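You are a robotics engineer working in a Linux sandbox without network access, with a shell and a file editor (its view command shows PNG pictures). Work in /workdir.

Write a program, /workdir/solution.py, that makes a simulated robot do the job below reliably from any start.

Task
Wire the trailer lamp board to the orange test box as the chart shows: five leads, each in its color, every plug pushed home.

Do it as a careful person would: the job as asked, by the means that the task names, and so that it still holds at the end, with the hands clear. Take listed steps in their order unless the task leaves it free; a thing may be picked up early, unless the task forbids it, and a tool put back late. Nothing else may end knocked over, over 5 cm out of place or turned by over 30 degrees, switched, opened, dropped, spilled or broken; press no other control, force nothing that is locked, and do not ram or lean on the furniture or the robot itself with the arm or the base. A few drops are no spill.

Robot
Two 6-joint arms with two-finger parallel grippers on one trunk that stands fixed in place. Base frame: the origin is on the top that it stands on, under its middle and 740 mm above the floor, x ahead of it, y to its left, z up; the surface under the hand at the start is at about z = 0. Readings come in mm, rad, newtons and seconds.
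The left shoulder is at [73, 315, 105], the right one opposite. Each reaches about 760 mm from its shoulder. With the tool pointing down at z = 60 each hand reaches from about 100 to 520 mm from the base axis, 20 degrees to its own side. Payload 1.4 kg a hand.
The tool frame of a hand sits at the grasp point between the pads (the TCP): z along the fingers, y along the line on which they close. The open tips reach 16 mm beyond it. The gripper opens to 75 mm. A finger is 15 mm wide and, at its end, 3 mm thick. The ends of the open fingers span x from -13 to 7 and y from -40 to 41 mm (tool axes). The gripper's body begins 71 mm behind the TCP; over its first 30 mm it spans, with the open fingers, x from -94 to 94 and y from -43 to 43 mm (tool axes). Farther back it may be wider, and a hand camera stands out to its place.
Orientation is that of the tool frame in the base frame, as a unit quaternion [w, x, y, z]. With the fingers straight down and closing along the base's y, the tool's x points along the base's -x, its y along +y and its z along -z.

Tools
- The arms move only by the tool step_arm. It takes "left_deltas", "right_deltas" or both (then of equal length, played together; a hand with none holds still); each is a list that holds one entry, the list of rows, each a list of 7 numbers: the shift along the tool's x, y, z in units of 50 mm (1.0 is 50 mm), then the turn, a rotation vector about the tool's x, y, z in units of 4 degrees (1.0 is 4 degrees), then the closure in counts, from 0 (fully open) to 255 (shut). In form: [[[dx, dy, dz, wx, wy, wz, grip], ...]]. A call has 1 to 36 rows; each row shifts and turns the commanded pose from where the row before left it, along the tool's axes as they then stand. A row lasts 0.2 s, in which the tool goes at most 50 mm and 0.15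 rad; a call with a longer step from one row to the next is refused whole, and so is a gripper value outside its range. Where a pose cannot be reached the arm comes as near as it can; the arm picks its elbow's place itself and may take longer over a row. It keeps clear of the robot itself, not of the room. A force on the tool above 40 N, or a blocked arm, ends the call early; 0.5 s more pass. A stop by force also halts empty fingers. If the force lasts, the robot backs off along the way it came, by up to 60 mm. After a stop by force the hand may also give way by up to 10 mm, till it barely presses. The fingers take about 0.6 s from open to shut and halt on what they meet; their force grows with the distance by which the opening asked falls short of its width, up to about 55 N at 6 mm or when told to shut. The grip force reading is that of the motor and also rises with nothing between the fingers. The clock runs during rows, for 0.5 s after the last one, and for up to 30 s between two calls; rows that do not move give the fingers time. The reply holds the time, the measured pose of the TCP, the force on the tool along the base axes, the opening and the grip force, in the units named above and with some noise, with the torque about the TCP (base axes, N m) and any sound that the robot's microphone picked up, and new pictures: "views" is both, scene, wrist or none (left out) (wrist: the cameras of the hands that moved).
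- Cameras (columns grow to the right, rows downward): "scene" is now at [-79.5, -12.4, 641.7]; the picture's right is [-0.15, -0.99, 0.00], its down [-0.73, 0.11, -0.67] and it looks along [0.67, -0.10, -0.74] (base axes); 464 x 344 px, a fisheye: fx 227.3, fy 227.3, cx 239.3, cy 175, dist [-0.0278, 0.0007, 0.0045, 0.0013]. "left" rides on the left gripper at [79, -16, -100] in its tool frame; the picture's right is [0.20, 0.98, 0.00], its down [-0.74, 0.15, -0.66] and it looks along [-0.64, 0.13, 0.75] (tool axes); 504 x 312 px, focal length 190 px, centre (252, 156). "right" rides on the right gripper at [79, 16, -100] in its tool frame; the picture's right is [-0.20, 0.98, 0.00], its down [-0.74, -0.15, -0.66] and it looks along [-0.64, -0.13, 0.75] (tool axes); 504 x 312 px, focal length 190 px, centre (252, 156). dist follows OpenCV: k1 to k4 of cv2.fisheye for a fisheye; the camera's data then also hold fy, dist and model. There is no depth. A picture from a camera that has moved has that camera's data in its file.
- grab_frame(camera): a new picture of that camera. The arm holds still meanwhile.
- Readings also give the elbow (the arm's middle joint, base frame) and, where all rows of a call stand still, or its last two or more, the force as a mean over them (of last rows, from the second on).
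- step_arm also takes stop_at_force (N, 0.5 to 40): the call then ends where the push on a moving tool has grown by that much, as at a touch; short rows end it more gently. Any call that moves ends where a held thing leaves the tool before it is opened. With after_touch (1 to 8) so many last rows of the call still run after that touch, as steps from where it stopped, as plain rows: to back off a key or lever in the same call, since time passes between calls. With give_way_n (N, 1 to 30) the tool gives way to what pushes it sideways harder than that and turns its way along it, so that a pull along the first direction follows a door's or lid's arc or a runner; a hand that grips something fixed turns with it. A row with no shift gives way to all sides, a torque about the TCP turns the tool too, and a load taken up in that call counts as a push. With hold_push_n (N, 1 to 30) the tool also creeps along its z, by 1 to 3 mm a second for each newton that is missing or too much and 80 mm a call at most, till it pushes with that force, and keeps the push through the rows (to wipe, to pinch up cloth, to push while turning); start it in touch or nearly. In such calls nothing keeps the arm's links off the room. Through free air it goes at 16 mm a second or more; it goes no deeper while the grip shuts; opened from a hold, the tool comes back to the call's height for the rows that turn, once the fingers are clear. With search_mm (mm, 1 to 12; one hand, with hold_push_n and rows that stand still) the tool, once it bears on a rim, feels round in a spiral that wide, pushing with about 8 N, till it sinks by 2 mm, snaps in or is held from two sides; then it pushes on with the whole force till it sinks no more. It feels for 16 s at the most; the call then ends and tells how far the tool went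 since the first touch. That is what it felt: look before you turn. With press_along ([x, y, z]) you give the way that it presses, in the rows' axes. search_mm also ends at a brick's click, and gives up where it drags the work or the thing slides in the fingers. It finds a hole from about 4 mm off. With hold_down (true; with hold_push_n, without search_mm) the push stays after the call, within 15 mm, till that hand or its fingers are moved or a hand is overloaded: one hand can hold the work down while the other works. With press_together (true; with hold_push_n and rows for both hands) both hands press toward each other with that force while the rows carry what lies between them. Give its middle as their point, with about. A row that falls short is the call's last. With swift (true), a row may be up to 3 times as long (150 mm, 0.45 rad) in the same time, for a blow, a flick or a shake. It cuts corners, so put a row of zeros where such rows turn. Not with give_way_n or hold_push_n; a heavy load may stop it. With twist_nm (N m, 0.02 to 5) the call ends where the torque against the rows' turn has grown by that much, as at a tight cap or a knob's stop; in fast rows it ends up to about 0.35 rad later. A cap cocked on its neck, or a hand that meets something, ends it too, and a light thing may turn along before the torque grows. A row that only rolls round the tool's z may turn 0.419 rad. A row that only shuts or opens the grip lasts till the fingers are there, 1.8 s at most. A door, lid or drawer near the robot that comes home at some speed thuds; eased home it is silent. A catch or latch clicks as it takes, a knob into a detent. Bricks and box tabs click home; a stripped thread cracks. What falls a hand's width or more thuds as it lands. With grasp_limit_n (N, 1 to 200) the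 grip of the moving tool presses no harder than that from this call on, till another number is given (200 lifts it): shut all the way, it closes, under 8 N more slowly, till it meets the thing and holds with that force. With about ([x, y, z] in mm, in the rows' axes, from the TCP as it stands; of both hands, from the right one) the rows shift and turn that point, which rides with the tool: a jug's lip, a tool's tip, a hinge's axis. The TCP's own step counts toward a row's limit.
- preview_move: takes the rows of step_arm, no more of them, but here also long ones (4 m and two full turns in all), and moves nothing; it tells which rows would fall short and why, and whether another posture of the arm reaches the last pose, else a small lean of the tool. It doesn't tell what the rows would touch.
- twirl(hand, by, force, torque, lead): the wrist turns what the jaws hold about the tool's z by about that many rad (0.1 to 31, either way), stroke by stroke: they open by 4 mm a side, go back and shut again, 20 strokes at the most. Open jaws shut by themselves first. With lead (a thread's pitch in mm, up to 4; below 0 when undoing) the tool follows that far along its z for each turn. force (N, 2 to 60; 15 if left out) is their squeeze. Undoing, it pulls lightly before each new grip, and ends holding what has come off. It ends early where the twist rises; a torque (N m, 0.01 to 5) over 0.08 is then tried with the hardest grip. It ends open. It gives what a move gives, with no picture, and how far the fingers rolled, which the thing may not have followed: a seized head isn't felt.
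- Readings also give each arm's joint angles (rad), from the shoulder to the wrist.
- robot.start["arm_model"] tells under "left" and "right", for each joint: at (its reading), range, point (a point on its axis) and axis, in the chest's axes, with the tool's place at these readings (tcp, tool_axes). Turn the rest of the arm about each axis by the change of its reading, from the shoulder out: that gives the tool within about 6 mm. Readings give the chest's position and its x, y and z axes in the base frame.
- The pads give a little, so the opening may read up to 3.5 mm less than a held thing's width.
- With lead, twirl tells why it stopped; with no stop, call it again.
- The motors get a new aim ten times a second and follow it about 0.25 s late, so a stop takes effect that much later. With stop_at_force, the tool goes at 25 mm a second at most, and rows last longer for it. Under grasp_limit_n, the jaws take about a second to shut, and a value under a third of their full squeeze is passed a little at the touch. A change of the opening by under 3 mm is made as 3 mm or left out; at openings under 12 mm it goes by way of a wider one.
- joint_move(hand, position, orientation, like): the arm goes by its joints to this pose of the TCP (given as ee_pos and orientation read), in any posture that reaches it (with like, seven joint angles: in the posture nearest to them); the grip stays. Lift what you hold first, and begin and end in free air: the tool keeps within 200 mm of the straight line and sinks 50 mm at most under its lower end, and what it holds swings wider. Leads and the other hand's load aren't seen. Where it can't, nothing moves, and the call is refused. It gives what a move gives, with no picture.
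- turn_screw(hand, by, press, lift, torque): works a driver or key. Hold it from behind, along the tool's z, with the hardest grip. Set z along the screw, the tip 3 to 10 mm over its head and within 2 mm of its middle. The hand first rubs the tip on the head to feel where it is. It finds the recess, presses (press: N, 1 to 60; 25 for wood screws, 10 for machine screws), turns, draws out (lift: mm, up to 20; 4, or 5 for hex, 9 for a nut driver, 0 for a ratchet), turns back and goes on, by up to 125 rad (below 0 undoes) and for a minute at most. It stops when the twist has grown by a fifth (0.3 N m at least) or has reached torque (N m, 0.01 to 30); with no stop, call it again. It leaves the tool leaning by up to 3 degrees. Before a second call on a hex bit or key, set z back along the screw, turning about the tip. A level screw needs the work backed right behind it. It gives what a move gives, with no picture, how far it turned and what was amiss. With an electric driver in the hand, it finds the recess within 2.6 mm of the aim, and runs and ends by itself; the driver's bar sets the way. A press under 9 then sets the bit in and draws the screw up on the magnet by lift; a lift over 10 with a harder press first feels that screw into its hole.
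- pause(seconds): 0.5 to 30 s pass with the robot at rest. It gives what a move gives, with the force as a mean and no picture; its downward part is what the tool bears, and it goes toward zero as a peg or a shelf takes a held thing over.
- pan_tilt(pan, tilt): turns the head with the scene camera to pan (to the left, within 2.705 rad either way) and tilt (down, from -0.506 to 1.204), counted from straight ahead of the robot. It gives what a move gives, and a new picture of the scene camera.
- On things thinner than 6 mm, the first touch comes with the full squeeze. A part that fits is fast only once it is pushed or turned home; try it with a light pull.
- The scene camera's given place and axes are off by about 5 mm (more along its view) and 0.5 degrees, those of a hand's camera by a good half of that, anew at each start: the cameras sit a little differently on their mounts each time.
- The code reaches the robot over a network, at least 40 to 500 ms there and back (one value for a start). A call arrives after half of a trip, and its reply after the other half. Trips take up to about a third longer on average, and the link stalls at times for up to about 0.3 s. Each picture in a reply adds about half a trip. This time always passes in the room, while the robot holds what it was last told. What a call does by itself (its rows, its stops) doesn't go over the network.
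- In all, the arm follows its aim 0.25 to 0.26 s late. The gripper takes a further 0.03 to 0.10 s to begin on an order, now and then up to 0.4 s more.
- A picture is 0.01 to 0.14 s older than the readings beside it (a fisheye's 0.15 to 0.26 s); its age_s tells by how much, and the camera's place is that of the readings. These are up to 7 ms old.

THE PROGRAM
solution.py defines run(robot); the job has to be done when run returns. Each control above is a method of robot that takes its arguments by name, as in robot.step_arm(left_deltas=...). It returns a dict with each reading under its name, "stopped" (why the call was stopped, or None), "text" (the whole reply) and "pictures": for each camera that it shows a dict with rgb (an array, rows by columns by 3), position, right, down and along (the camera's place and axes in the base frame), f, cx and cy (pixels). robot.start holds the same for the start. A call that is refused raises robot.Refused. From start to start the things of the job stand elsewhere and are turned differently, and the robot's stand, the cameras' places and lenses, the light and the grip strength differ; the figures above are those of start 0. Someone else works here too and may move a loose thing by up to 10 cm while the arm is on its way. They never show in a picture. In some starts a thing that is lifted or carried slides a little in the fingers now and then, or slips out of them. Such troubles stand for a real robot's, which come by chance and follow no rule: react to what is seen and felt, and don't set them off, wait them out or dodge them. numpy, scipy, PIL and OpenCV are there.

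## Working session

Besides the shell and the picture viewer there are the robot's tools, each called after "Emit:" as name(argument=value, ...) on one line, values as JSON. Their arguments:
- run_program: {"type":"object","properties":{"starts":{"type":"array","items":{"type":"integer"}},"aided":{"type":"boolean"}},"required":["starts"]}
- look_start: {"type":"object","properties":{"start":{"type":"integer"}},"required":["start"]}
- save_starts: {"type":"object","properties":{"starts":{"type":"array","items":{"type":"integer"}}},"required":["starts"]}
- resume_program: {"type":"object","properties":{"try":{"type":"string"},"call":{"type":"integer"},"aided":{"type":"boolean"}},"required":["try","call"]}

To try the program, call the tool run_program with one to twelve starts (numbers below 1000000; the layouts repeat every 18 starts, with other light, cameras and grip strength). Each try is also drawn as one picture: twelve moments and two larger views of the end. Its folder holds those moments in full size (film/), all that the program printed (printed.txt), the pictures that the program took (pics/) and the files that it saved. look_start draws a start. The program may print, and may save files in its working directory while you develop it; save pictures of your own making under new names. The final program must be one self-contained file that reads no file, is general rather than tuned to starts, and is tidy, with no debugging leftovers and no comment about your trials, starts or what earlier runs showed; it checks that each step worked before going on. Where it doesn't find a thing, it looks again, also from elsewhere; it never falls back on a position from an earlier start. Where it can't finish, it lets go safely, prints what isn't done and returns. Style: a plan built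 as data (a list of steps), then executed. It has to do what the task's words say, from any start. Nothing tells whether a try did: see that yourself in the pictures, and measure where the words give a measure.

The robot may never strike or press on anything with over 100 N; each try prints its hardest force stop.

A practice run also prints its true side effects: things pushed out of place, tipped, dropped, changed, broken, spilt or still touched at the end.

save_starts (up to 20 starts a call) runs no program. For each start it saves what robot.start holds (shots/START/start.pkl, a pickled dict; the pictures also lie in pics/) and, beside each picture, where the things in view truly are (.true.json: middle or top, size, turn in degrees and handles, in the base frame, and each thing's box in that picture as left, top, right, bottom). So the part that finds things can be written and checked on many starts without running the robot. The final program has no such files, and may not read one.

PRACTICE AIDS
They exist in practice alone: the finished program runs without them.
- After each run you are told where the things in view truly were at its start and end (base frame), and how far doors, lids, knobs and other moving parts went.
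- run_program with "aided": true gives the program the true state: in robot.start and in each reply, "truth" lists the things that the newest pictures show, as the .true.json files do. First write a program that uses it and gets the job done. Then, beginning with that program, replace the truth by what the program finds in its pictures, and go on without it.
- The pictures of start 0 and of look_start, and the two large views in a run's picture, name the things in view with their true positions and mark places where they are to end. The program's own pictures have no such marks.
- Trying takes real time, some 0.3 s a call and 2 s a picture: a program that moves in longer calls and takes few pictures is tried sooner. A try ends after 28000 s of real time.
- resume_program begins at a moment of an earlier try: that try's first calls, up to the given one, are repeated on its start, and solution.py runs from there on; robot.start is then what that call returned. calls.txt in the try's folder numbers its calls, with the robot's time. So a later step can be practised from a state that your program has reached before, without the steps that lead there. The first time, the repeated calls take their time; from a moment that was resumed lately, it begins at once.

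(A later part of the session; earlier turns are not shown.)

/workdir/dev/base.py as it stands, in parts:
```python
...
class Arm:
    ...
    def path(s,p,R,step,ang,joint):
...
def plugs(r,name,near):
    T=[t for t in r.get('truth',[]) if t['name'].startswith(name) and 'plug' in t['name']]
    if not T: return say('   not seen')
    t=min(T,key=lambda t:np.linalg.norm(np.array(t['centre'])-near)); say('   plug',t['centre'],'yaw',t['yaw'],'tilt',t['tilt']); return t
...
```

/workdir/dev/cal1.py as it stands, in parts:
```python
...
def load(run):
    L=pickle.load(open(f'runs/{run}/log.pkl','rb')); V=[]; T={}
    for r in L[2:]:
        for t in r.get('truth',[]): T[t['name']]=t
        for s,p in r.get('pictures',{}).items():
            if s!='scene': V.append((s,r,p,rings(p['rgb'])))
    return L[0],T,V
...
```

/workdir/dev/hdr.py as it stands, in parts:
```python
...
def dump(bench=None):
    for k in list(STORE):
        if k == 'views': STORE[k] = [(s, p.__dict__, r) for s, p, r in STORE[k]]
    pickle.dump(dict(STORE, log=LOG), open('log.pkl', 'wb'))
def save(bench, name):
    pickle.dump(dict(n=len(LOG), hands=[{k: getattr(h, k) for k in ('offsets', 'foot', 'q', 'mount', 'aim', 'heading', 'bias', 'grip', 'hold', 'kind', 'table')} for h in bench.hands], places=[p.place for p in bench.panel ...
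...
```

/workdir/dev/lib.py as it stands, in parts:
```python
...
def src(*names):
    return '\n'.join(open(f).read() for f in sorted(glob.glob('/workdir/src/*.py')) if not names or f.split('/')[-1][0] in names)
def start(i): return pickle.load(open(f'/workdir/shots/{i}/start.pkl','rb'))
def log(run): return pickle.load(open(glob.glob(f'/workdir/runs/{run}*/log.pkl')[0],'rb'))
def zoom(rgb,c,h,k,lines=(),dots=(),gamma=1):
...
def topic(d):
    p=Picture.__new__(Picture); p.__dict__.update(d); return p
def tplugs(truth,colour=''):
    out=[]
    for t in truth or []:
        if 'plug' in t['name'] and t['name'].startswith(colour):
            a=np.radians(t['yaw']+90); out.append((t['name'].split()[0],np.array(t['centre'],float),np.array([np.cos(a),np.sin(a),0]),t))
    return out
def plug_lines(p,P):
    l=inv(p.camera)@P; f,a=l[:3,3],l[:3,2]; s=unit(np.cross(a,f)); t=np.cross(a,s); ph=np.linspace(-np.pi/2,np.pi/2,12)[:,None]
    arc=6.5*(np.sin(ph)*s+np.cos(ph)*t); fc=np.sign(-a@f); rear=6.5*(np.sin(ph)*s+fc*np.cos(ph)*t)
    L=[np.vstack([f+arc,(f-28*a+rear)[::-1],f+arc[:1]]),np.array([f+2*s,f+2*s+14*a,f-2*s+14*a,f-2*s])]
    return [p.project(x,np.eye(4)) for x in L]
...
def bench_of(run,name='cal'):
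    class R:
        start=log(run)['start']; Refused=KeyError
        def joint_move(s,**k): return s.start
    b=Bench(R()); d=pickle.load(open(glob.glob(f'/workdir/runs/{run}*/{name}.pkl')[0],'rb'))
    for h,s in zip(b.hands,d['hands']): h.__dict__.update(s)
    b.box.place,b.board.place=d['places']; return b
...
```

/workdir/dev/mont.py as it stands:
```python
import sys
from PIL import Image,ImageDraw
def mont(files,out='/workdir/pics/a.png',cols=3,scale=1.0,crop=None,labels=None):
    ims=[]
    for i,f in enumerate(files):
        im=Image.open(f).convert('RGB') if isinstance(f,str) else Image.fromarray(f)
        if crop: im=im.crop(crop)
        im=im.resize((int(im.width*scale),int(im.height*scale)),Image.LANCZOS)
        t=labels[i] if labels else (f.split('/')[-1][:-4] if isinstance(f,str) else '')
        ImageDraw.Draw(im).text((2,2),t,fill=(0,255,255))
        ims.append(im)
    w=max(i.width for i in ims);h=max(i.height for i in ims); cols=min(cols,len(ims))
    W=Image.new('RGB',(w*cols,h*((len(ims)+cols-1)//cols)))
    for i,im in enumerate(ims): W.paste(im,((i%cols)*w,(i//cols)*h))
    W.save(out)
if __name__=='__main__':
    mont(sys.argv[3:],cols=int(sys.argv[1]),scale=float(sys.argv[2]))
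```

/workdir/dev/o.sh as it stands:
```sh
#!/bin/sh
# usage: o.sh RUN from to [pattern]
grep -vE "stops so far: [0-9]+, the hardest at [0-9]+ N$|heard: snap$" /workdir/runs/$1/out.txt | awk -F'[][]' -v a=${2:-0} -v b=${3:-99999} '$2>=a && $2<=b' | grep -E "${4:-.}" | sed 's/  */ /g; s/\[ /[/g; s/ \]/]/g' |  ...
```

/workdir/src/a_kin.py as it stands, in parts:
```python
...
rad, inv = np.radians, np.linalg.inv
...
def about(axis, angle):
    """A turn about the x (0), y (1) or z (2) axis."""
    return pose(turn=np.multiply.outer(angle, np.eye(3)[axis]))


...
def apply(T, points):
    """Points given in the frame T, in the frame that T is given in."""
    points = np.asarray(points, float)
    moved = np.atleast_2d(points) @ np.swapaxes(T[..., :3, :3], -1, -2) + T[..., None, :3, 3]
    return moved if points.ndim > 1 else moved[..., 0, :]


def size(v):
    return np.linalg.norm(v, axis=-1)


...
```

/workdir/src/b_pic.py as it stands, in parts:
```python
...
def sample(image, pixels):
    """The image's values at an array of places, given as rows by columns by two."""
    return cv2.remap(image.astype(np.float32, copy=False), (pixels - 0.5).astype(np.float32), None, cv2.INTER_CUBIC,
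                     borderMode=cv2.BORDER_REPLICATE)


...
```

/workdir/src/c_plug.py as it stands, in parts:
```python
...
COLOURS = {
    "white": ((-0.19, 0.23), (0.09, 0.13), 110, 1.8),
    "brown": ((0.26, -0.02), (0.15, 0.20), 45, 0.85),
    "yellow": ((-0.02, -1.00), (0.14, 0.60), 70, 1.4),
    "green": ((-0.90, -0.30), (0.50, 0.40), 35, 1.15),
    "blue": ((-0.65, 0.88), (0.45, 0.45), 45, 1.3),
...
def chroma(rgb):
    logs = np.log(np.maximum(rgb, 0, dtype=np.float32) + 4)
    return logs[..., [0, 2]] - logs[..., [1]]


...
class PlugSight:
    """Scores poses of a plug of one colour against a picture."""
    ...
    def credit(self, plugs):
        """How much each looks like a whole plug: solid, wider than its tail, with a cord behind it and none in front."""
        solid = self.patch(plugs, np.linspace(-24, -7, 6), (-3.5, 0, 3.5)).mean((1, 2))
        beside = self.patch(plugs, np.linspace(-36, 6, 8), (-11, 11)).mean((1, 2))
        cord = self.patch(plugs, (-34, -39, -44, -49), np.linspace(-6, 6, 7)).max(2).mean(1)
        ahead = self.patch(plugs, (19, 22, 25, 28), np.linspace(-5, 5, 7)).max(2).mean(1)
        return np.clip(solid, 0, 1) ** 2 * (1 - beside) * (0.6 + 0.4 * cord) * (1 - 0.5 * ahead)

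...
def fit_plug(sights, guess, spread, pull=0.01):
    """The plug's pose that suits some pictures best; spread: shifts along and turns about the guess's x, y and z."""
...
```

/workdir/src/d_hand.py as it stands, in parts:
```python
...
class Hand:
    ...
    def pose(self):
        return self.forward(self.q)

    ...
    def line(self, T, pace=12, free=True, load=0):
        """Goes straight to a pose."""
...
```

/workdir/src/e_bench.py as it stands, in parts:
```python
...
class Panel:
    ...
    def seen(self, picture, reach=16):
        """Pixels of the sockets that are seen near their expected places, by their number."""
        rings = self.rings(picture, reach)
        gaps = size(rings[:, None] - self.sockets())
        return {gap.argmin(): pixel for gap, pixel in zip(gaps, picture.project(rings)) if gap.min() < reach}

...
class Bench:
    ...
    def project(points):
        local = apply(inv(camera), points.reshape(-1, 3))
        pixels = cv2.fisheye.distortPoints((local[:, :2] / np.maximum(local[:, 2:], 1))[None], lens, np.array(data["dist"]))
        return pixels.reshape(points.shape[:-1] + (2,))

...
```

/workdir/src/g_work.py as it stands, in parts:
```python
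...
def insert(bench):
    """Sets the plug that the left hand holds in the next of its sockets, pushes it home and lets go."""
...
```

```bash
cd /workdir && cat > dev/lay.py <<'E'
import re,sys,glob,ast
import numpy as np
rows=[]
for d in sorted(glob.glob(f'/workdir/runs/{sys.argv[1]}_start*')):
    txt=open(d+'/out.txt').read()
    for p in re.split(r'\n(?=\[\d+\] STEP)',txt)[1:]:
        m=re.match(r'\[(\d+)\] STEP (\w+) \((.*?)\) (\w+)',p)
        if m[4]!='take_other_end': continue
        t=re.search(r'TROUBLE (.*)',p); low=re.search(r'peek low \[(.*?)\] lean (\S+) (.*)',p); lay=re.search(r'laying (\S+) \[(.*?)\] (\S+) \[(.*?)\]',p)
        if not low: continue
        hand=np.array(low[1].split(),float); plugs=[x for x in ast.literal_eval(low[3]) if np.linalg.norm(np.array(x[0])-hand)>40]
        spot=np.array(lay[2].split(),float); a=np.radians(float(lay[3])); way=np.array([np.cos(a),np.sin(a)])
        res='ok' if not t else 'MISS' if 'missed' in t[1] else 'UNSEEN' if 'no ' in t[1][:3] else 'GONE'
        if plugs:
            c=np.array(plugs[0][0],float); off=c[:2]-spot
            rows.append((res,d.split('start')[-1],m[1],m[2],m[3][1:5],int(hand[2]),spot.astype(int).tolist(),int(float(lay[3])),int(off@way),int(way[0]*off[1]-way[1]*off[0]),int(c[2]),plugs[0][1],int(np.linalg.norm(c-hand))))
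        else: rows.append((res,d.split('start')[-1],m[1],m[2],m[3][1:5],int(hand[2]),spot.astype(int).tolist(),int(float(lay[3])),None))
if __name__=='__main__':
    for r in sorted(rows):
        if r[0]!='ok' : print(*r)
    ok=np.array([r[8:] for r in rows if r[0]=='ok' and r[8] is not None],float)
    print(len(ok),np.percentile(ok,[5,25,50,75,95],axis=0).round())
E
python dev/lay.py 026
```

```text
GONE 10 380 white slee 155 [367, -212] 102 -154 -24 -10 63 435
GONE 14 223 green back 155 [362, -265] 102 10 -93 12 64 294
GONE 6 589 white back 152 [377, -223] 126 129 35 9 100 193
GONE 9 593 white back 161 [408, -219] 134 164 -15 7 90 176
MISS 10 212 brown back 147 [248, -52] 102 42 -60 10 70 255
MISS 10 404 white slee 155 [364, -226] 105 -151 -20 -36 33 442
MISS 10 689 blue slee 164 [223, -31] 71 -54 -30 7 90 345
MISS 10 725 blue slee 164 [219, -28] 40 -35 -67 11 94 333
MISS 11 572 yellow back 159 [372, -259] 106 87 -62 10 71 229
MISS 12 704 blue back 124 [330, -256] 107 16 -33 10 70 265
MISS 13 119 brown back 107 [273, -230] 70 106 -71 15 58 187
MISS 13 531 white back 148 [359, -267] 83 92 11 7 90 212
MISS 13 563 white back 114 [318, -285] 116 84 8 10 70 197
MISS 15 101 green back 108 [333, -269] 79 110 -43 17 50 174
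MISS 15 1033 white back 152 [413, -222] 88 40 63 11 108 260
MISS 15 826 white back 155 [383, -232] 91 None
MISS 16 561 white slee 153 [384, -240] 102 -95 -16 7 90 372
MISS 16 978 yellow back 98 [383, -235] 112 None
MISS 6 609 white back 124 [402, -253] 121 99 41 9 101 195
MISS 6 709 yellow slee 185 [139, 39] 50 -25 -53 11 68 333
MISS 7 98 green back 149 [265, -313] 88 119 -116 24 23 218
MISS 8 936 white back 147 [363, -270] 122 107 28 7 90 201
MISS 8 969 white back 153 [337, -230] 129 113 21 7 90 199
MISS 9 1131 yellow back 134 [328, -287] 116 129 -17 7 90 178
MISS 9 1174 yellow back 167 [307, -300] 64 163 -9 7 90 182
MISS 9 537 white back 121 [408, -236] 122 164 -22 7 90 142
MISS 9 563 white back 120 [396, -252] 112 154 -10 7 90 149
UNSEEN 10 1003 yellow back 100 [277, -310] 91 -76 -18 -52 10 360
UNSEEN 10 1023 yellow back 113 [290, -307] 87 None
UNSEEN 10 982 yellow back 133 [267, -315] 53 None
UNSEEN 11 167 green back 143 [223, -147] 96 89 -82 7 90 225
UNSEEN 11 187 green back 101 [442, -210] 131 58 -66 7 89 227
UNSEEN 12 345 white slee 119 [364, -246] 106 78 -185 7 90 280
UNSEEN 13 1346 white back 162 [346, -265] 114 150 22 7 90 187
UNSEEN 13 759 yellow slee 192 [144, -19] 52 -59 -84 7 90 370
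UNSEEN 13 842 yellow back 108 [255, -319] 104 -17 5 7 90 288
UNSEEN 14 580 yellow slee 185 [344, -263] 103 -9 -170 7 90 359
UNSEEN 16 378 blue slee 157 [387, -239] 106 -135 17 -56 21 436
UNSEEN 16 757 yellow slee 104 [357, -248] 103 -132 -66 -86 10 429
UNSEEN 16 778 yellow slee 110 [327, -267] 77 -86 -99 -112 7 413
UNSEEN 16 884 yellow back 143 [363, -203] 110 -1 -51 7 90 293
UNSEEN 16 904 yellow back 152 [362, -131] 89 -38 -23 7 90 324
UNSEEN 16 924 yellow back 114 [344, -237] 109 -141 -3 -8 68 411
UNSEEN 17 526 white slee 157 [356, -212] 86 -65 149 7 90 378
UNSEEN 17 547 white slee 173 [357, -214] 102 -54 161 7 90 381
UNSEEN 6 1065 blue slee 185 [156, -89] 37 -32 -33 7 90 338
UNSEEN 6 1130 blue back 144 [213, -54] 101 150 -96 55 90 165
UNSEEN 6 1150 blue back 131 [204, -63] 101 149 -102 55 93 165
UNSEEN 6 1170 blue back 165 [204, -96] 90 181 -97 54 90 167
UNSEEN 6 688 yellow slee 167 [145, -81] 47 -31 -39 7 90 328
UNSEEN 7 555 yellow slee 166 [260, -295] 95 -110 10 7 90 391
UNSEEN 7 622 yellow back 181 [318, -293] 111 13 -18 7 90 293
120 [[-102.  -84.    7.   78.  197.]
 [ -42.  -48.    7.   90.  232.]
 [  18.  -22.    7.   90.  270.]
 [  68.    3.    7.   90.  333.]
 [ 111.   44.    9.   90.  393.]]
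```

```bash
cd /workdir && sh dev/o.sh 026_start9 537 587 | grep -v peek | head -40; sh dev/o.sh 026_start8 936 963 | grep -v peek; cat dev/notes.py | head -30; cat shots/10/pics/*scene.true.json | head -c 1500
```

```text
[537] STEP white ('back', None, 0) take_other_end 1328
[539] laying 5.9 [408. -236.] 122.0 [277. -23. 114.] 135.0
[547] found white views 1 costs [4.4]
[547] pick white right pin [353.2 -95.2 6.5] [0.5 -0.9] angle -120.0 tilt 4.0
[550] seen 0.82 [0. -0.1 -1.8]
[552] seen 0.81 [0. -5.2 -17.3]
[553] crowd [3.2 1.1 4.2 1.] [0. 0. -0.]
[555] settle [2. 0.8] 
[556] down rise 2.8 miss [0. 0.9 -0.3]
[557] closed 0.0
[557] TROUBLE the right hand missed the white plug 
[563] STEP white ('back', None, 0) take_other_end 1389
[565] laying 5.8 [396. -252.] 112.0 [301. -21. 121.] 149.0
[573] found white views 1 costs [3.1]
[573] pick white right pin [357.5 -115.3 6.5] [0.1 -1.] angle -110.0 tilt 0.0
[576] seen 0.55 [0. -6.5 -13.9]
[578] seen 0.34 [0. 2.3 -10.]
[579] crowd [1. 5.1 3.8 1.1] [4.6 2. -0.]
[585] settle [9. 7.1 3. 2.3 1.8 0.7] 
[586] down rise 1.7 miss [1.1 -3.7 0.1]
[587] closed 0.0
[587] TROUBLE the right hand missed the white plug 
[936] STEP white ('back', None, 0) take_other_end 2097
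[939] laying 8.3 [363. -270.] 122.0 [230. -59. 155.] 138.0
[949] found white views 2 costs [3.7]
[949] pick white right pin [284.6 -184.9 6.5] [0.6 0.8] angle -75.0 tilt 4.0
[952] seen 0.6 [-0. 0.8 1.3]
[954] seen 0.55 [-0. 0.6 0.4]
[955] crowd [2.5 1.1 3. 1.1] [-0. 0. 0.]
[957] settle [1.5 1.2] 
[958] down rise 0.7 miss [0.4 1. -1.9]
[961] settle [2.8 1.8 0.9] 
[962] down rise 0.2 miss [0.5 -0.4 1.4]
[963] closed 0.0
[963] TROUBLE the right hand missed the white plug 
import sys
exec(open('/workdir/dev/lib.py').read()); exec(src())
# usage: notes.py run first last [tags] [half]
L=log(sys.argv[1]); a,b=int(sys.argv[2]),int(sys.argv[3]); tags=sys.argv[4].split(',') if len(sys.argv)>4 and sys.argv[4]!='all' else None
h=int(sys.argv[5]) if len(sys.argv)>5 else 55
ims=[];lab=[]
for n in L['notes']:
    if a<=n['n']<=b and (not tags or n['tag'] in tags):
        p=topic(n['pic']); lines=[l for P in n['plugs'] for l in plug_lines(p,P)]
        if h==0: im=zoom(p.rgb,[252,252],252,1,lines)[:312]
        else: im=zoom(p.rgb,p.project(apply(n['plugs'][0],[0,0,-8])) if n['plugs'] else [252,156],h,140/h,lines,gamma=0.8)
        ims.append(im); lab.append(f"{n['n']} {n['tag']} {n['side']}")
mont(ims,cols=5 if h else 3,labels=lab)
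{"time_s": 0.0, "things": [{"name": "brown test lead", "centre": [522.0, -44.0, 2.0], "corners": [[425.0, -81.0, 6.0], [441.0, -109.0, 6.0], [607.0, -7.0, 2.0], [596.0, 11.0, 2.0]], "top_z": 6.0, "box": [302, 223, 333, 265]}, {"name": "brown bullet plug", "centre": [404.0, -93.0, 7.0], "size": [13.0, 13.0, 52.0], "yaw": 120.0, "tilt": 90, "foot_top_z": [0.0, 13.0], "box": [320, 262, 329, 275]}, {"name": "brown bullet plug", "centre": [420.0, -121.0, 7.0], "size": [13.0, 13.0, 52.0], "yaw": 120.0, "tilt": 90, "foot_top_z": [0.0, 13.0], "box": [327, 260, 337, 273]}, {"name": "yellow test lead", "centre": [504.0, 705.0, 2.0], "corners": [[401.0, 721.0, 6.0], [401.0, 689.0, 6.0], [599.0, 692.0, 2.0], [596.0, 716.0, 2.0]], "top_z": 6.0, "box": [136, 185, 167, 212]}, {"name": "yellow bullet plug", "centre": [377.0, 721.0, 7.0], "size": [13.0, 13.0, 52.0], "yaw": 90.0, "tilt": 90, "foot_top_z": [0.0, 13.0]}, {"name": "yellow bullet plug", "centre": [377.0, 689.0, 7.0], "size": [13.0, 13.0, 52.0], "yaw": 90.0, "tilt": 90, "foot_top_z": [0.0, 13.0]}, {"name": "green test lead", "centre": [400.0, -259.0, 2.0], "corners": [[297.0, -239.0, 6.0], [482.0, -300.0, 2.0], [489.0, -281.0, 2.0], [308.0, -209.0, 6.0]], "top_z": 6.0, "box": [351, 259, 378, 303]}, {"name": "green bullet plug", "centre": [286.0, -201.0, 7.0], "size": [13.0, 13.0, 52.0], "yaw": 70.0, "tilt": 90, "foot_top_z": [0.0, 13.0], "box": [345, 296, 354, 309]}, {"name": "green bullet plug", "centre": [275.0, -231.0, 6.0], "si
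```

```bash
cd /workdir && cat > dev/nn.py <<'E'
import sys
exec(open('/workdir/dev/lib.py').read()); exec(src())
# usage: nn.py tag half run:first:last ...
tags=sys.argv[1].split(','); h=int(sys.argv[2]); ims=[];lab=[]
for spec in sys.argv[3:]:
    run,a,b=spec.split(':'); L=log(run+'' )
    for n in L['notes']:
        if int(a)<=n['n']<=int(b) and (tags==['all'] or n['tag'] in tags):
            p=topic(n['pic']); lines=[l for P in n['plugs'] for l in plug_lines(p,P)]
            if h==0: im=zoom(p.rgb,[252,252],252,1,lines)[:312]
            else: im=zoom(p.rgb,p.project(apply(n['plugs'][0],[0,0,-8])) if n['plugs'] else [252,156],h,120/h,lines,gamma=0.8)
            ims.append(im); lab.append(f"{run[9:]} {n['n']} {n['tag']}")
mont(ims,cols=6 if h else 3,labels=lab)
E
sed -i "s#glob.glob(f'/workdir/runs/{run}\*/log.pkl')\[0\]#sorted(glob.glob(f'/workdir/runs/{run}*/log.pkl'),key=len)[0]#; s#glob.glob(f'/workdir/runs/{run}\*/{name}.pkl')\[0\]#sorted(glob.glob(f'/workdir/runs/{run}*/{name}.pkl'),key=len)[0]#" dev/lib.py
python dev/nn.py look,pick 60 026_start9:537:587 026_start8:947:963 026_start8:975:990 026_start13:531:557 026_start13:570:600 026_start6:589:634
```

```text
(no output)
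```

View /workdir/pics/a.png

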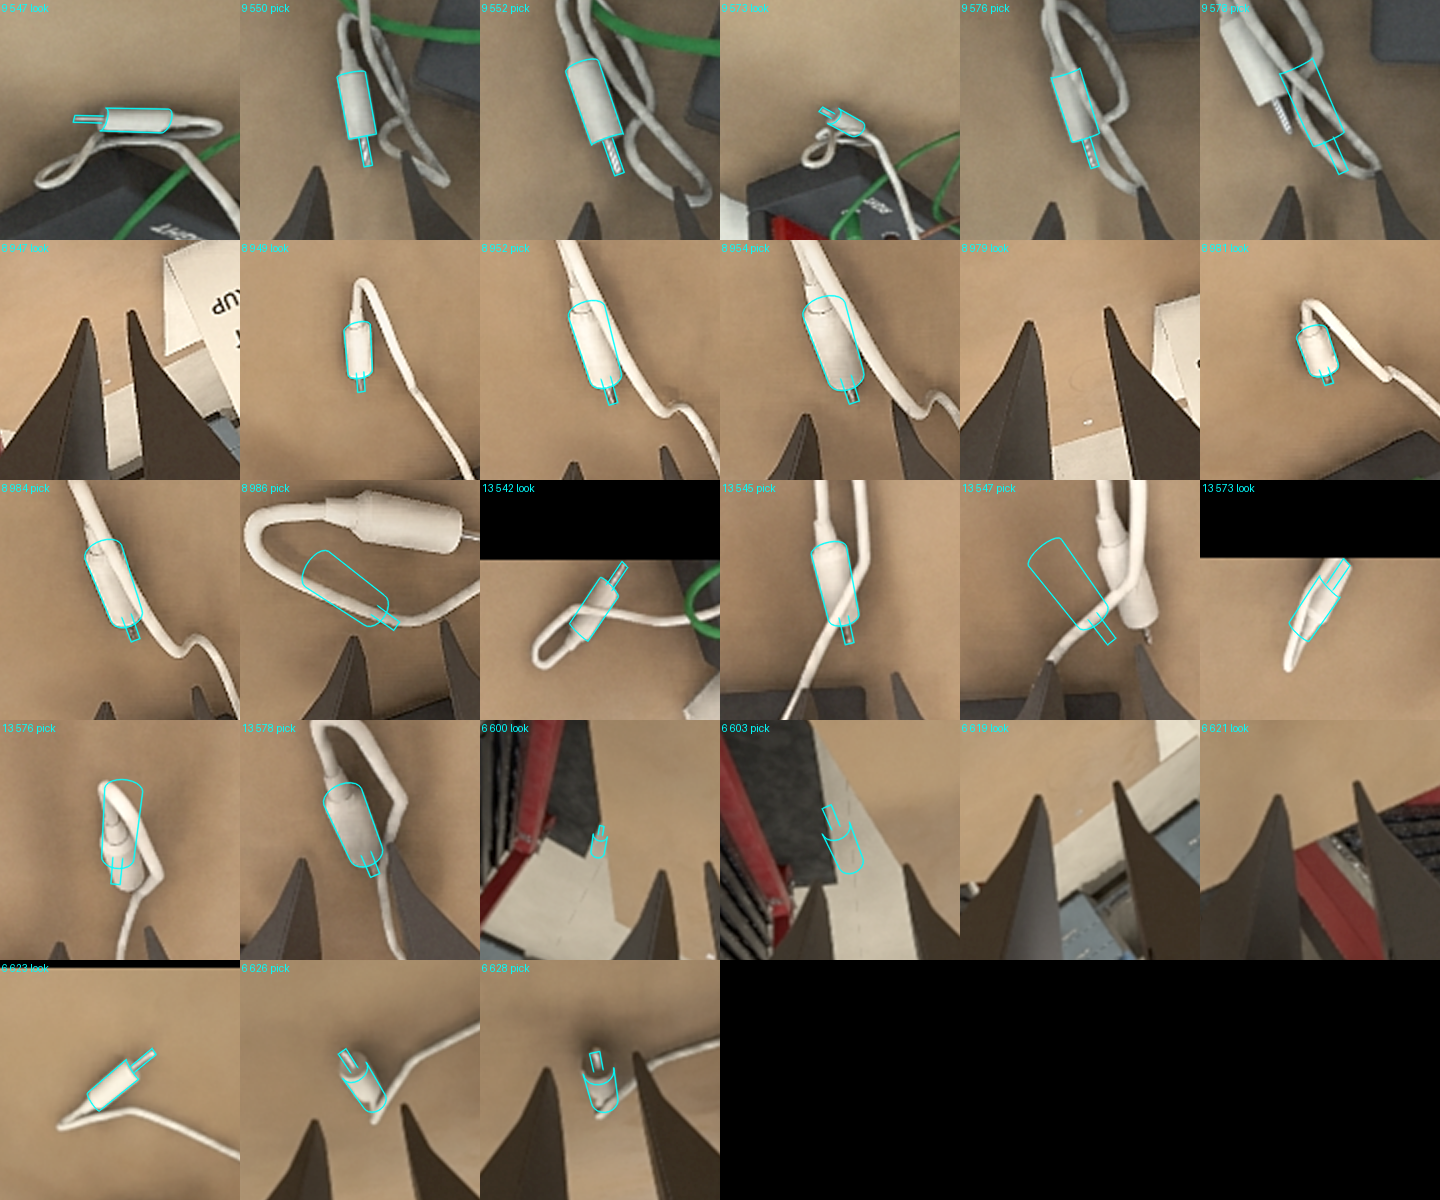

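```bash
cd /workdir && ls runs/026_start10 | grep -v '^s[0-9]' ; ls runs/026_start10/film; W=150 sh dev/o.sh 026_start10 689 860 'STEP|TROUBLE|pick|down|peek low|laying|robot' | head -50; python - <<'E'
import json
for i in range(18):
    try: t=json.load(open(f'/workdir/shots/{i}/pics/000_scene.true.json'))['things']
    except Exception as e: print(i,e); continue
    print(i,[(x['name'][:9],[int(v) for v in x['centre'][:2]],x.get('yaw')) for x in t if 'lead' not in x['name'] and 'plug' not in x['name']][:4])
E
```

```text
cal.pkl
calls.txt
film
film.png
log.pkl
out.txt
pics
printed.txt
solution.py
00_0s.png
01_487s.png
02_844s.png
03_1332s.png
04_1623s.png
05_1930s.png
06_2198s.png
07_2260s.png
08_2582s.png
09_2874s.png
10_3192s.png
11_3634s.png
[689] STEP blue ('sleeve', None, 0) take_other_end 1521
[691] laying 11.4 [223. -31.] 71.0 [304. 205. 162.] 102.0
[698] peek low [308. 207. 164.] lean 10.0 [([299, 211, 153], 85), ([234, -92, 7], 90)]
[700] pick blue right pin [231.1 -106.3 6.5] [-0.4 -0.9] angle 115.0 tilt 0.0
[710] down rise 3.0 miss [1.2 1.8 -6.7]
[714] down rise -2.3 miss [1.4 -2.1 8.]
[718] down rise 0.4 miss [1.2 0.2 -1.]
[719] TROUBLE the right hand missed the blue plug 
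[725] STEP blue ('sleeve', None, 0) take_other_end 1587
[727] laying 11.6 [219. -28.] 40.0 [409. 134. 163.] 107.0
[733] peek low [412. 135. 164.] lean 15.0 [([405, 139, 152], 80), ([235, -103, 11], 94)]
[735] pick blue right pin [225.9 -112.3 6.5] [-0.9 -0.5] angle 115.0 tilt 0.0
[743] down rise 0.8 miss [1.4 1.5 1.]
[744] TROUBLE the right hand missed the blue plug 
[750] STEP blue ('sleeve', None, 0) drop_left 1642
[755] STEP blue (None, None, 0) take_lead 1672
[757] pick blue right pin [227. -116.5 6.5] [-0.9 -0.4] angle 115.0 tilt 0.0
[766] down rise 0.9 miss [1.3 0.8 1.5]
[767] TROUBLE the right hand missed the blue plug 
[777] STEP blue (None, None, 0) take_lead 1712
[779] pick blue right pin [224.7 -106.7 6.5] [-1. -0.3] angle 115.0 tilt 0.0
[787] down rise 1.0 miss [1.3 1.5 0.3]
[788] TROUBLE the right hand missed the blue plug 
[798] STEP blue (None, None, 0) take_lead 1755
[800] pick blue right pin [226.1 -107.5 6.5] [-0.9 -0.3] angle 115.0 tilt 0.0
[808] down rise 0.9 miss [1.3 1.6 0.6]
[809] TROUBLE the right hand missed the blue plug 
[819] STEP blue (None, None, 0) take_lead 1794
[821] pick blue right pin [223.6 -99.9 6.5] [-1. -0.2] angle 115.0 tilt 0.0
[832] down rise 1.0 miss [1.4 2.4 3.1]
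[835] down rise 0.3 miss [1.3 -0.3 -0.5]
[836] TROUBLE the right hand missed the blue plug 
[846] STEP yellow (None, None, 0) take_lead 1848
[848] pick yellow left sleeve [372.1 688.2 6.5] [-1. -0.1] angle 110.0 tilt 0.0
0 [('trailer l', [368, 38], -89.0), ('wiring ch', [545, 32], -90.0), ('five way ', [220, 40], -90.0)]
1 [('trailer l', [415, 142], -89.0)]
2 [('trailer l', [410, 140], -90.0), ('five way ', [257, 140], -90.0), ('wiring ch', [610, 138], -90.0)]
3 [('trailer l', [410, 140], -90.0)]
4 [('wiring ch', [581, 54], -90.0), ('trailer l', [410, 90], -90.0), ('five way ', [270, 90], -90.0)]
5 [('trailer l', [360, 240], -90.0), ('wiring ch', [540, 264], -88.0), ('five way ', [220, 240], -90.0), ('clevis en', [681, -601], -54.0)]
6 [('trailer l', [415, 131], -91.0), ('five way ', [270, 140], -90.0), ('wiring ch', [612, 158], -89.0)]
7 [('trailer l', [360, 40], -90.0), ('wiring ch', [550, 35], -88.0), ('five way ', [220, 40], -90.0)]
8 [('trailer l', [410, 140], -90.0)]
9 [('trailer l', [419, 141], -91.0), ('wiring ch', [600, 109], -89.0)]
10 [('five way ', [270, 240], -90.0)]
11 [('trailer l', [413, 98], -90.0), ('five way ', [270, 90], -90.0), ('wiring ch', [594, 103], -91.0)]
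12 [('trailer l', [409, 138], -90.0)]
13 [('trailer l', [410, 90], -90.0), ('wiring ch', [592, 55], -92.0), ('five way ', [270, 90], -90.0)]
14 [('trailer l', [364, 97], -89.0), ('wiring ch', [559, 93], -91.0), ('five way ', [220, 90], -90.0)]
15 [('five way ', [270, 140], -90.0)]
16 [('trailer l', [410, 240], -90.0), ('five way ', [270, 240], -90.0), ('wiring ch', [592, 206], -90.0)]
17 []
```

```bash
cd /workdir && python dev/nn.py pick 70 026_start10:700:836 026_start10:1059:1105; python - <<'E'
import sys; sys.path.insert(0,'/workdir/dev')
from mont import mont
import numpy as np
from PIL import Image
a=Image.open('/workdir/pics/a.png'); a.save('/workdir/pics/b.png'); print(a.size, Image.open('/workdir/runs/026_start10/film/11_3634s.png').size)
E
```

```text
(1440, 720) (640, 400)
```

View /workdir/pics/b.png

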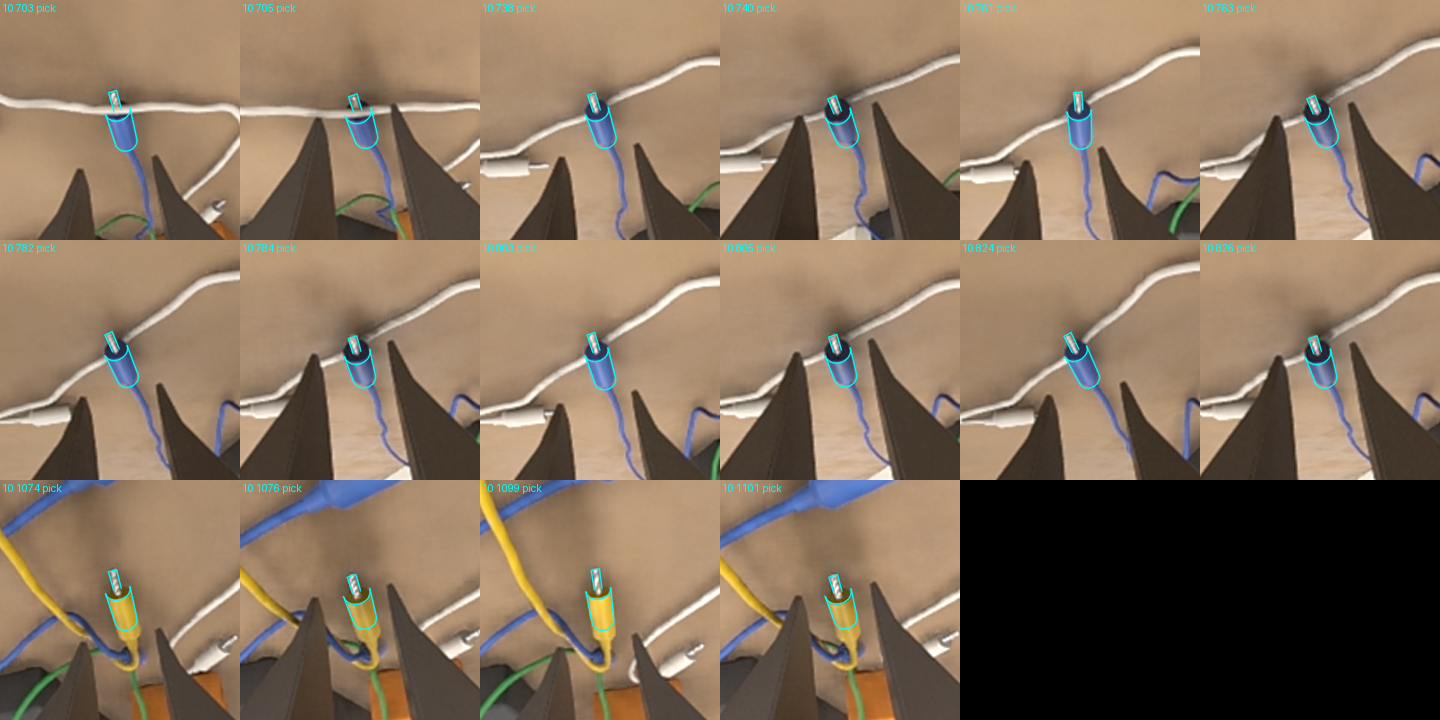

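View /workdir/runs/026_start10/film/05_1930s.png

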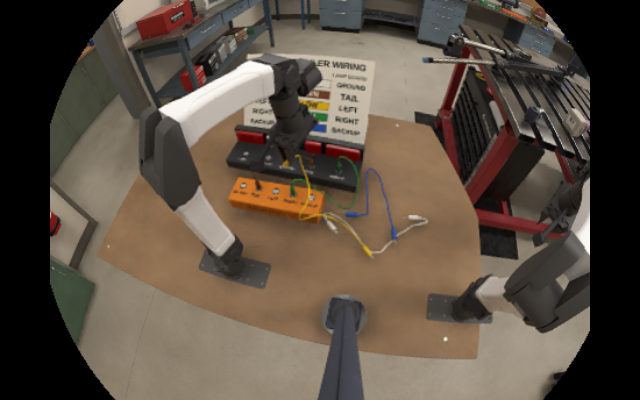

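```bash
cd /workdir && for s in 11:167:181 11:187:201 12:345:361 13:1346:1361 13:759:774 13:842:857 14:580:595 16:884:898 16:904:918 17:526:541 17:547:561 6:1065:1080 6:688:703 7:555:570 7:622:637; do IFS=: read a b c <<< "$s"; echo -n "$s "; sh dev/o.sh 026_start$a $b $c '\] costs|peek low' | sed 's/peek low//; s/lean [0-9.]*//' | tr '\n' ' '; echo; done; python dev/nn.py look 0 026_start16:884:898 026_start17:526:541 026_start7:555:570 026_start7:622:637
```

```text
11:167:181 [175]  [196. 101. 143.]  [([296, -49, 7], 90), ([195, 101, 135], 26)] [181] costs [27.3 32.6 35.] 
11:187:201 [195]  [275. -17. 101.]  [([454, -122, 7], 89), ([275, -16, 92], 27)] [201] costs [73.4 79.9] 
12:345:361 [355]  [292. -3. 119.]  [([296, -11, 109], 101), ([521, -119, 7], 90)] [361] costs [] 
13:1346:1361 [1355]  [244. -34. 162.]  [([241, -34, 157], 25), ([264, -137, 7], 90)] [1361] costs [] 
13:759:774 [768]  [298. 178. 192.]  [([174, -118, 7], 90), ([293, 181, 181], 86)] [774] costs [24.4 26.7 26.8] 
13:842:857 [851]  [194. -73. 108.]  [([193, -72, 100], 25), ([254, -337, 7], 90)] [857] costs [24.2 24.2] 
14:580:595 [589]  [286. -19. 185.]  [([512, -234, 7], 90), ([292, -22, 173], 73)] [595] costs [] 
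16:884:898 [892]  [272. 32. 143.]  [([412, -187, 7], 90), ([272, 26, 132], 24)] [898] costs [] 
16:904:918 [912]  [361. 119. 152.]  [([385, -170, 7], 90), ([363, 112, 142], 24)] [918] costs [] 
17:526:541 [535]  [367. 39. 157.]  [([202, -267, 7], 90), ([367, 45, 147], 101)] [541] costs [] 
17:547:561 [555]  [306. 29. 173.]  [([210, -301, 7], 90), ([306, 34, 162], 100)] [561] costs [] 
6:1065:1080 [1074]  [358. 64. 185.]  [([150, -135, 7], 90), ([350, 65, 174], 75)] [1080] costs [25.5 26.8 27.2] 
6:688:703 [697]  [315. 106. 167.]  [([306, 109, 159], 81), ([153, -131, 7], 90)] [703] costs [30.8 31.2] 
7:555:570 [564]  [233. -49. 166.]  [([239, -46, 155], 77), ([259, -406, 7], 90)] [570] costs [] 
7:622:637 [631]  [227. -61. 181.]  [([330, -274, 7], 90), ([236, -63, 169], 25)] [637] costs [] 
```

View /workdir/pics/a.png

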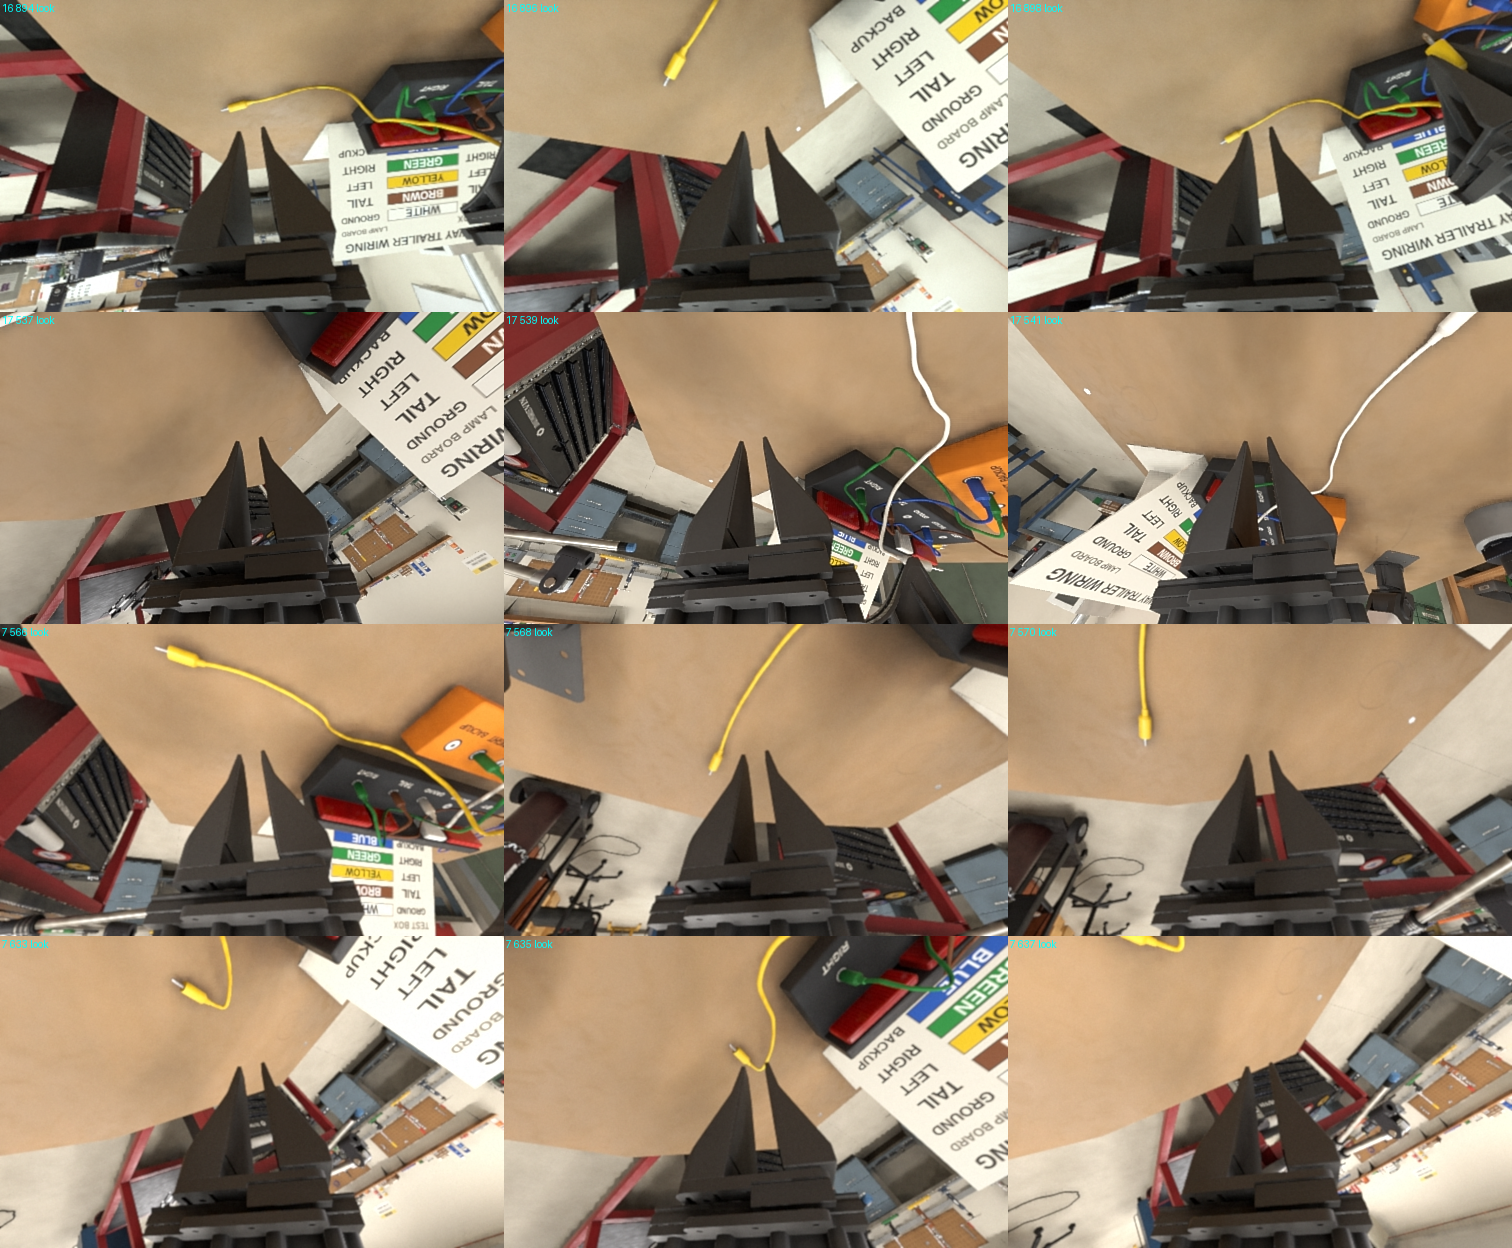

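```bash
cd /workdir && cat > dev/det.py <<'E'
import sys
exec(open('/workdir/dev/lib.py').read()); exec(src())
import collections
# gather look pictures with truth
data=[]
for s in range(6,18):
    run=f'026_start{s}'; L=log(run); cal=pickle.load(open(f'/workdir/runs/{run}/cal.pkl','rb')); seen=set()
    for n in L['notes']:
        if n['tag']=='look' and n['n'] not in seen:
            seen.add(n['n']); p=topic(n['pic'])
            data.append(dict(s=s,n=n['n'],side=n['side'],pic=n['pic'],truth=[t for t in n['truth'] or [] if 'plug' in t['name']],table=cal['hands'][n['side']=='right']['table']))
pickle.dump(data,open('/workdir/pics/looks.pkl','wb')); print(len(data))
E
python dev/det.py; cat > dev/det2.py <<'E'
import sys
exec(open('/workdir/dev/lib.py').read()); exec(src())
data=pickle.load(open('/workdir/pics/looks.pkl','rb'))
for d in data:
    if (d['s'],d['n']) in [(16,894),(16,896),(16,898),(7,566),(7,568),(7,570),(7,633)]:
        p=topic(d['pic']); S=PlugSight(p,'yellow',d['table'])
        for c,ctr,way,t in tplugs(d['truth'],'yellow'):
            if ctr[2]>9: continue
            px=p.project(ctr[None])[0]; x,y=px.astype(int)
            best=None
            for sg in (1,-1):
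                g=pose([*ctr[:2],6.5])@about(2,np.arctan2(sg*way[1],sg*way[0]))@about(1,np.pi/2)@pose([0,0,12])
                P,sc=fit_plug([S],g,(0,5,5,.1,0,0),pull=.002)
                if best is None or sc>best[0]: best=sc,P
            P=best[1]; mid=p.project(apply(P,[[0,0,-14]]))[0].astype(int)
            rgb=p.rgb[mid[1]-1:mid[1]+2,mid[0]-1:mid[0]+2].mean((0,1))
            print(d['s'],d['n'],px.round(),'dist',size(ctr-p.camera[:3,3]).round(),'score',round(best[0],2),'credit',S.credit(P[None]).round(2),'rgb',rgb.round(),chroma(rgb)-d['table'],'like',S.like[mid[1],mid[0]].round(2),d['table'])
E
python dev/det2.py
```

```text
526
7 566 [182.  40.] dist 259.0 score 0.52 credit [0.14] rgb [255. 251. 108.] [-0.2  -0.52] like 0.14 [ 0.22 -0.3 ]
7 568 [217. 140.] dist 290.0 score 0.46 credit [0.26] rgb [255. 239. 104.] [-0.16 -0.51] like 0.25 [ 0.22 -0.3 ]
7 570 [144. 104.] dist 283.0 score 0.55 credit [0.31] rgb [255. 241. 106.] [-0.16 -0.5 ] like 0.25 [ 0.22 -0.3 ]
7 633 [198.  58.] dist 261.0 score 0.54 credit [0.16] rgb [255. 252.  91.] [-0.21 -0.69] like 0.18 [ 0.22 -0.3 ]
16 894 [234. 105.] dist 311.0 score 0.48 credit [0.32] rgb [249. 230.  96.] [-0.08 -0.57] like 0.66 [ 0.15 -0.29]
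16 896 [166.  69.] dist 268.0 score 0.61 credit [0.26] rgb [255. 252. 118.] [-0.14 -0.45] like 0.27 [ 0.15 -0.29]
16 898 [222. 138.] dist 357.0 score 0.52 credit [0.37] rgb [240. 216.  91.] [-0.05 -0.56] like 0.73 [ 0.15 -0.29]
```

```bash
cd /workdir && cat > dev/det3.py <<'E'
import sys
exec(open('/workdir/dev/lib.py').read()); exec(src())
import collections
data=pickle.load(open('/workdir/pics/looks.pkl','rb'))
out=[]
for i,d in enumerate(data):
    p=topic(d['pic'])
    for c,ctr,way,t in tplugs(d['truth']):
        if abs(ctr[2]-6.5)>1.6 or abs(t['tilt']-90)>4: continue
        x,y,z=apply(inv(p.camera),ctr)
        if not((abs(x)<1.2*z)&(y>-0.72*z)&(y<0.45*abs(x)-0.25*z)&(y<0.5*z)) or size(ctr-p.camera[:3,3])>340: continue
        S=PlugSight(p,c,d['table']); best=None
        for sg in (1,-1):
            g=pose([*ctr[:2],6.5])@about(2,np.arctan2(sg*way[1],sg*way[0]))@about(1,np.pi/2)@pose([0,0,12])
            P,sc=fit_plug([S],g,(0,5,5,.06,0,0),pull=.002)
            if best is None or sc>best[0]: best=sc,P
        P=best[1]; px=p.project(apply(P,[[0,a,b] for a in (-3,0,3) for b in (-22,-17,-12,-7)]))
        rgb=sample(cv2.GaussianBlur(p.rgb.astype(np.float32),(0,0),.6),px[None])[0]
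        out.append(dict(i=i,c=c,P=P,score=best[0],credit=S.credit(P[None])[0],rgb=rgb,table=d['table']))
pickle.dump(out,open('/workdir/pics/lplugs.pkl','wb'))
for c in COLOURS:
    o=[x for x in out if x['c']==c]; print(c,len(o),'score',np.percentile([x['score'] for x in o],[5,15,50]),'product',np.percentile([x['score']*x['credit'] for x in o],[5,10,20,30,50]))
E
time python dev/det3.py
```

```text
white 140 score [0.61 0.67 0.8 ] product [0.4  0.51 0.61 0.66 0.72]
brown 80 score [0.69 0.76 0.99] product [0.19 0.29 0.37 0.45 0.56]
yellow 120 score [0.54 0.61 0.77] product [0.15 0.22 0.34 0.41 0.55]
green 80 score [0.68 0.74 0.82] product [0.56 0.61 0.64 0.67 0.72]
blue 89 score [0.66 0.71 0.79] product [0.5  0.58 0.64 0.66 0.71]
real	1m11.261s
user	1m10.243s
sys	0m1.156s
```

```bash
cd /workdir && cat > dev/det4.py <<'E'
import sys
exec(open('/workdir/dev/lib.py').read()); exec(src())
out=pickle.load(open('/workdir/pics/lplugs.pkl','rb')); data=pickle.load(open('/workdir/pics/looks.pkl','rb'))
import cv2
im=np.full((700,900,3),255,np.uint8); col=dict(white=(150,150,150),brown=(140,70,20),yellow=(230,190,0),green=(0,160,0),blue=(0,0,255))
f=lambda c:(int(600+c[0]*300),int(300-c[1]*220))
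for v in np.arange(-2,1.1,.5): cv2.line(im,f((v,-2)),f((v,2)),(225,225,225)); cv2.line(im,f((-2,v)),f((2,v)),(225,225,225))
for x in out:
    for rgb in x['rgb'][::2]:
        cv2.circle(im,f(chroma(rgb)-x['table']),2 if rgb.max()<250 else 3,col[x['c']],-1 if rgb.max()<250 else 1)
for c,(ctr,sp,_,_) in COLOURS.items(): cv2.ellipse(im,f(ctr),(int(sp[0]*300),int(sp[1]*220)),0,0,360,(255,0,0),1)
ims=[]
for c in ('brown','yellow','white'):
    o=sorted([x for x in out if x['c']==c],key=lambda x:x['score']*x['credit'])[:8]
    for x in o:
        p=topic(data[x['i']]['pic']); ims.append(zoom(p.rgb,p.project(apply(x['P'],[0,0,-12])),28,2,plug_lines(p,x['P']) if 0 else ()))
    print(c,[(round(x['score'],2),round(x['credit'],2)) for x in o]); print(np.array([np.median(chroma(x['rgb'])-x['table'],0) for x in o]).T)
for k,t in enumerate(ims): im[(k%6)*112:(k%6+1)*112,(k//6)*112:(k//6+1)*112]=t if k<24 else 0
from PIL import Image; Image.fromarray(im).save('/workdir/pics/a.png')
E
python dev/det4.py | sed 's/np.float[0-9]*//g'
```

```text
brown [((0.69), (0.13)), ((0.45), (0.38)), ((0.83), (0.22)), ((0.75), (0.25)), ((0.75), (0.26)), ((0.55), (0.35)), ((0.72), (0.31)), ((0.69), (0.39))]
[[ 0.11  0.15  0.1   0.11  0.13  0.15  0.15  0.24]
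 [ 0.09  0.06  0.1   0.09  0.07  0.07  0.06 -0.04]]
yellow [((0.27), (0.01)), ((0.52), (0.14)), ((0.54), (0.16)), ((0.31), (0.34)), ((0.55), (0.24)), ((0.5), (0.28)), ((0.48), (0.32)), ((0.61), (0.25))]
[[-0.08 -0.21 -0.2   0.04 -0.11 -0.09 -0.07 -0.13]
 [ 0.12 -0.57 -0.72 -0.82 -0.54 -0.55 -0.56 -0.52]]
white [((0.3), (0.0)), ((0.21), (0.25)), ((0.6), (0.18)), ((0.59), (0.37)), ((0.65), (0.41)), ((0.58), (0.6)), ((0.66), (0.59)), ((0.9), (0.45))]
[[-0.05 -0.18 -0.19 -0.19 -0.28 -0.17 -0.17 -0.2 ]
 [ 0.1   0.22  0.22  0.24  0.27  0.21  0.22  0.25]]
```

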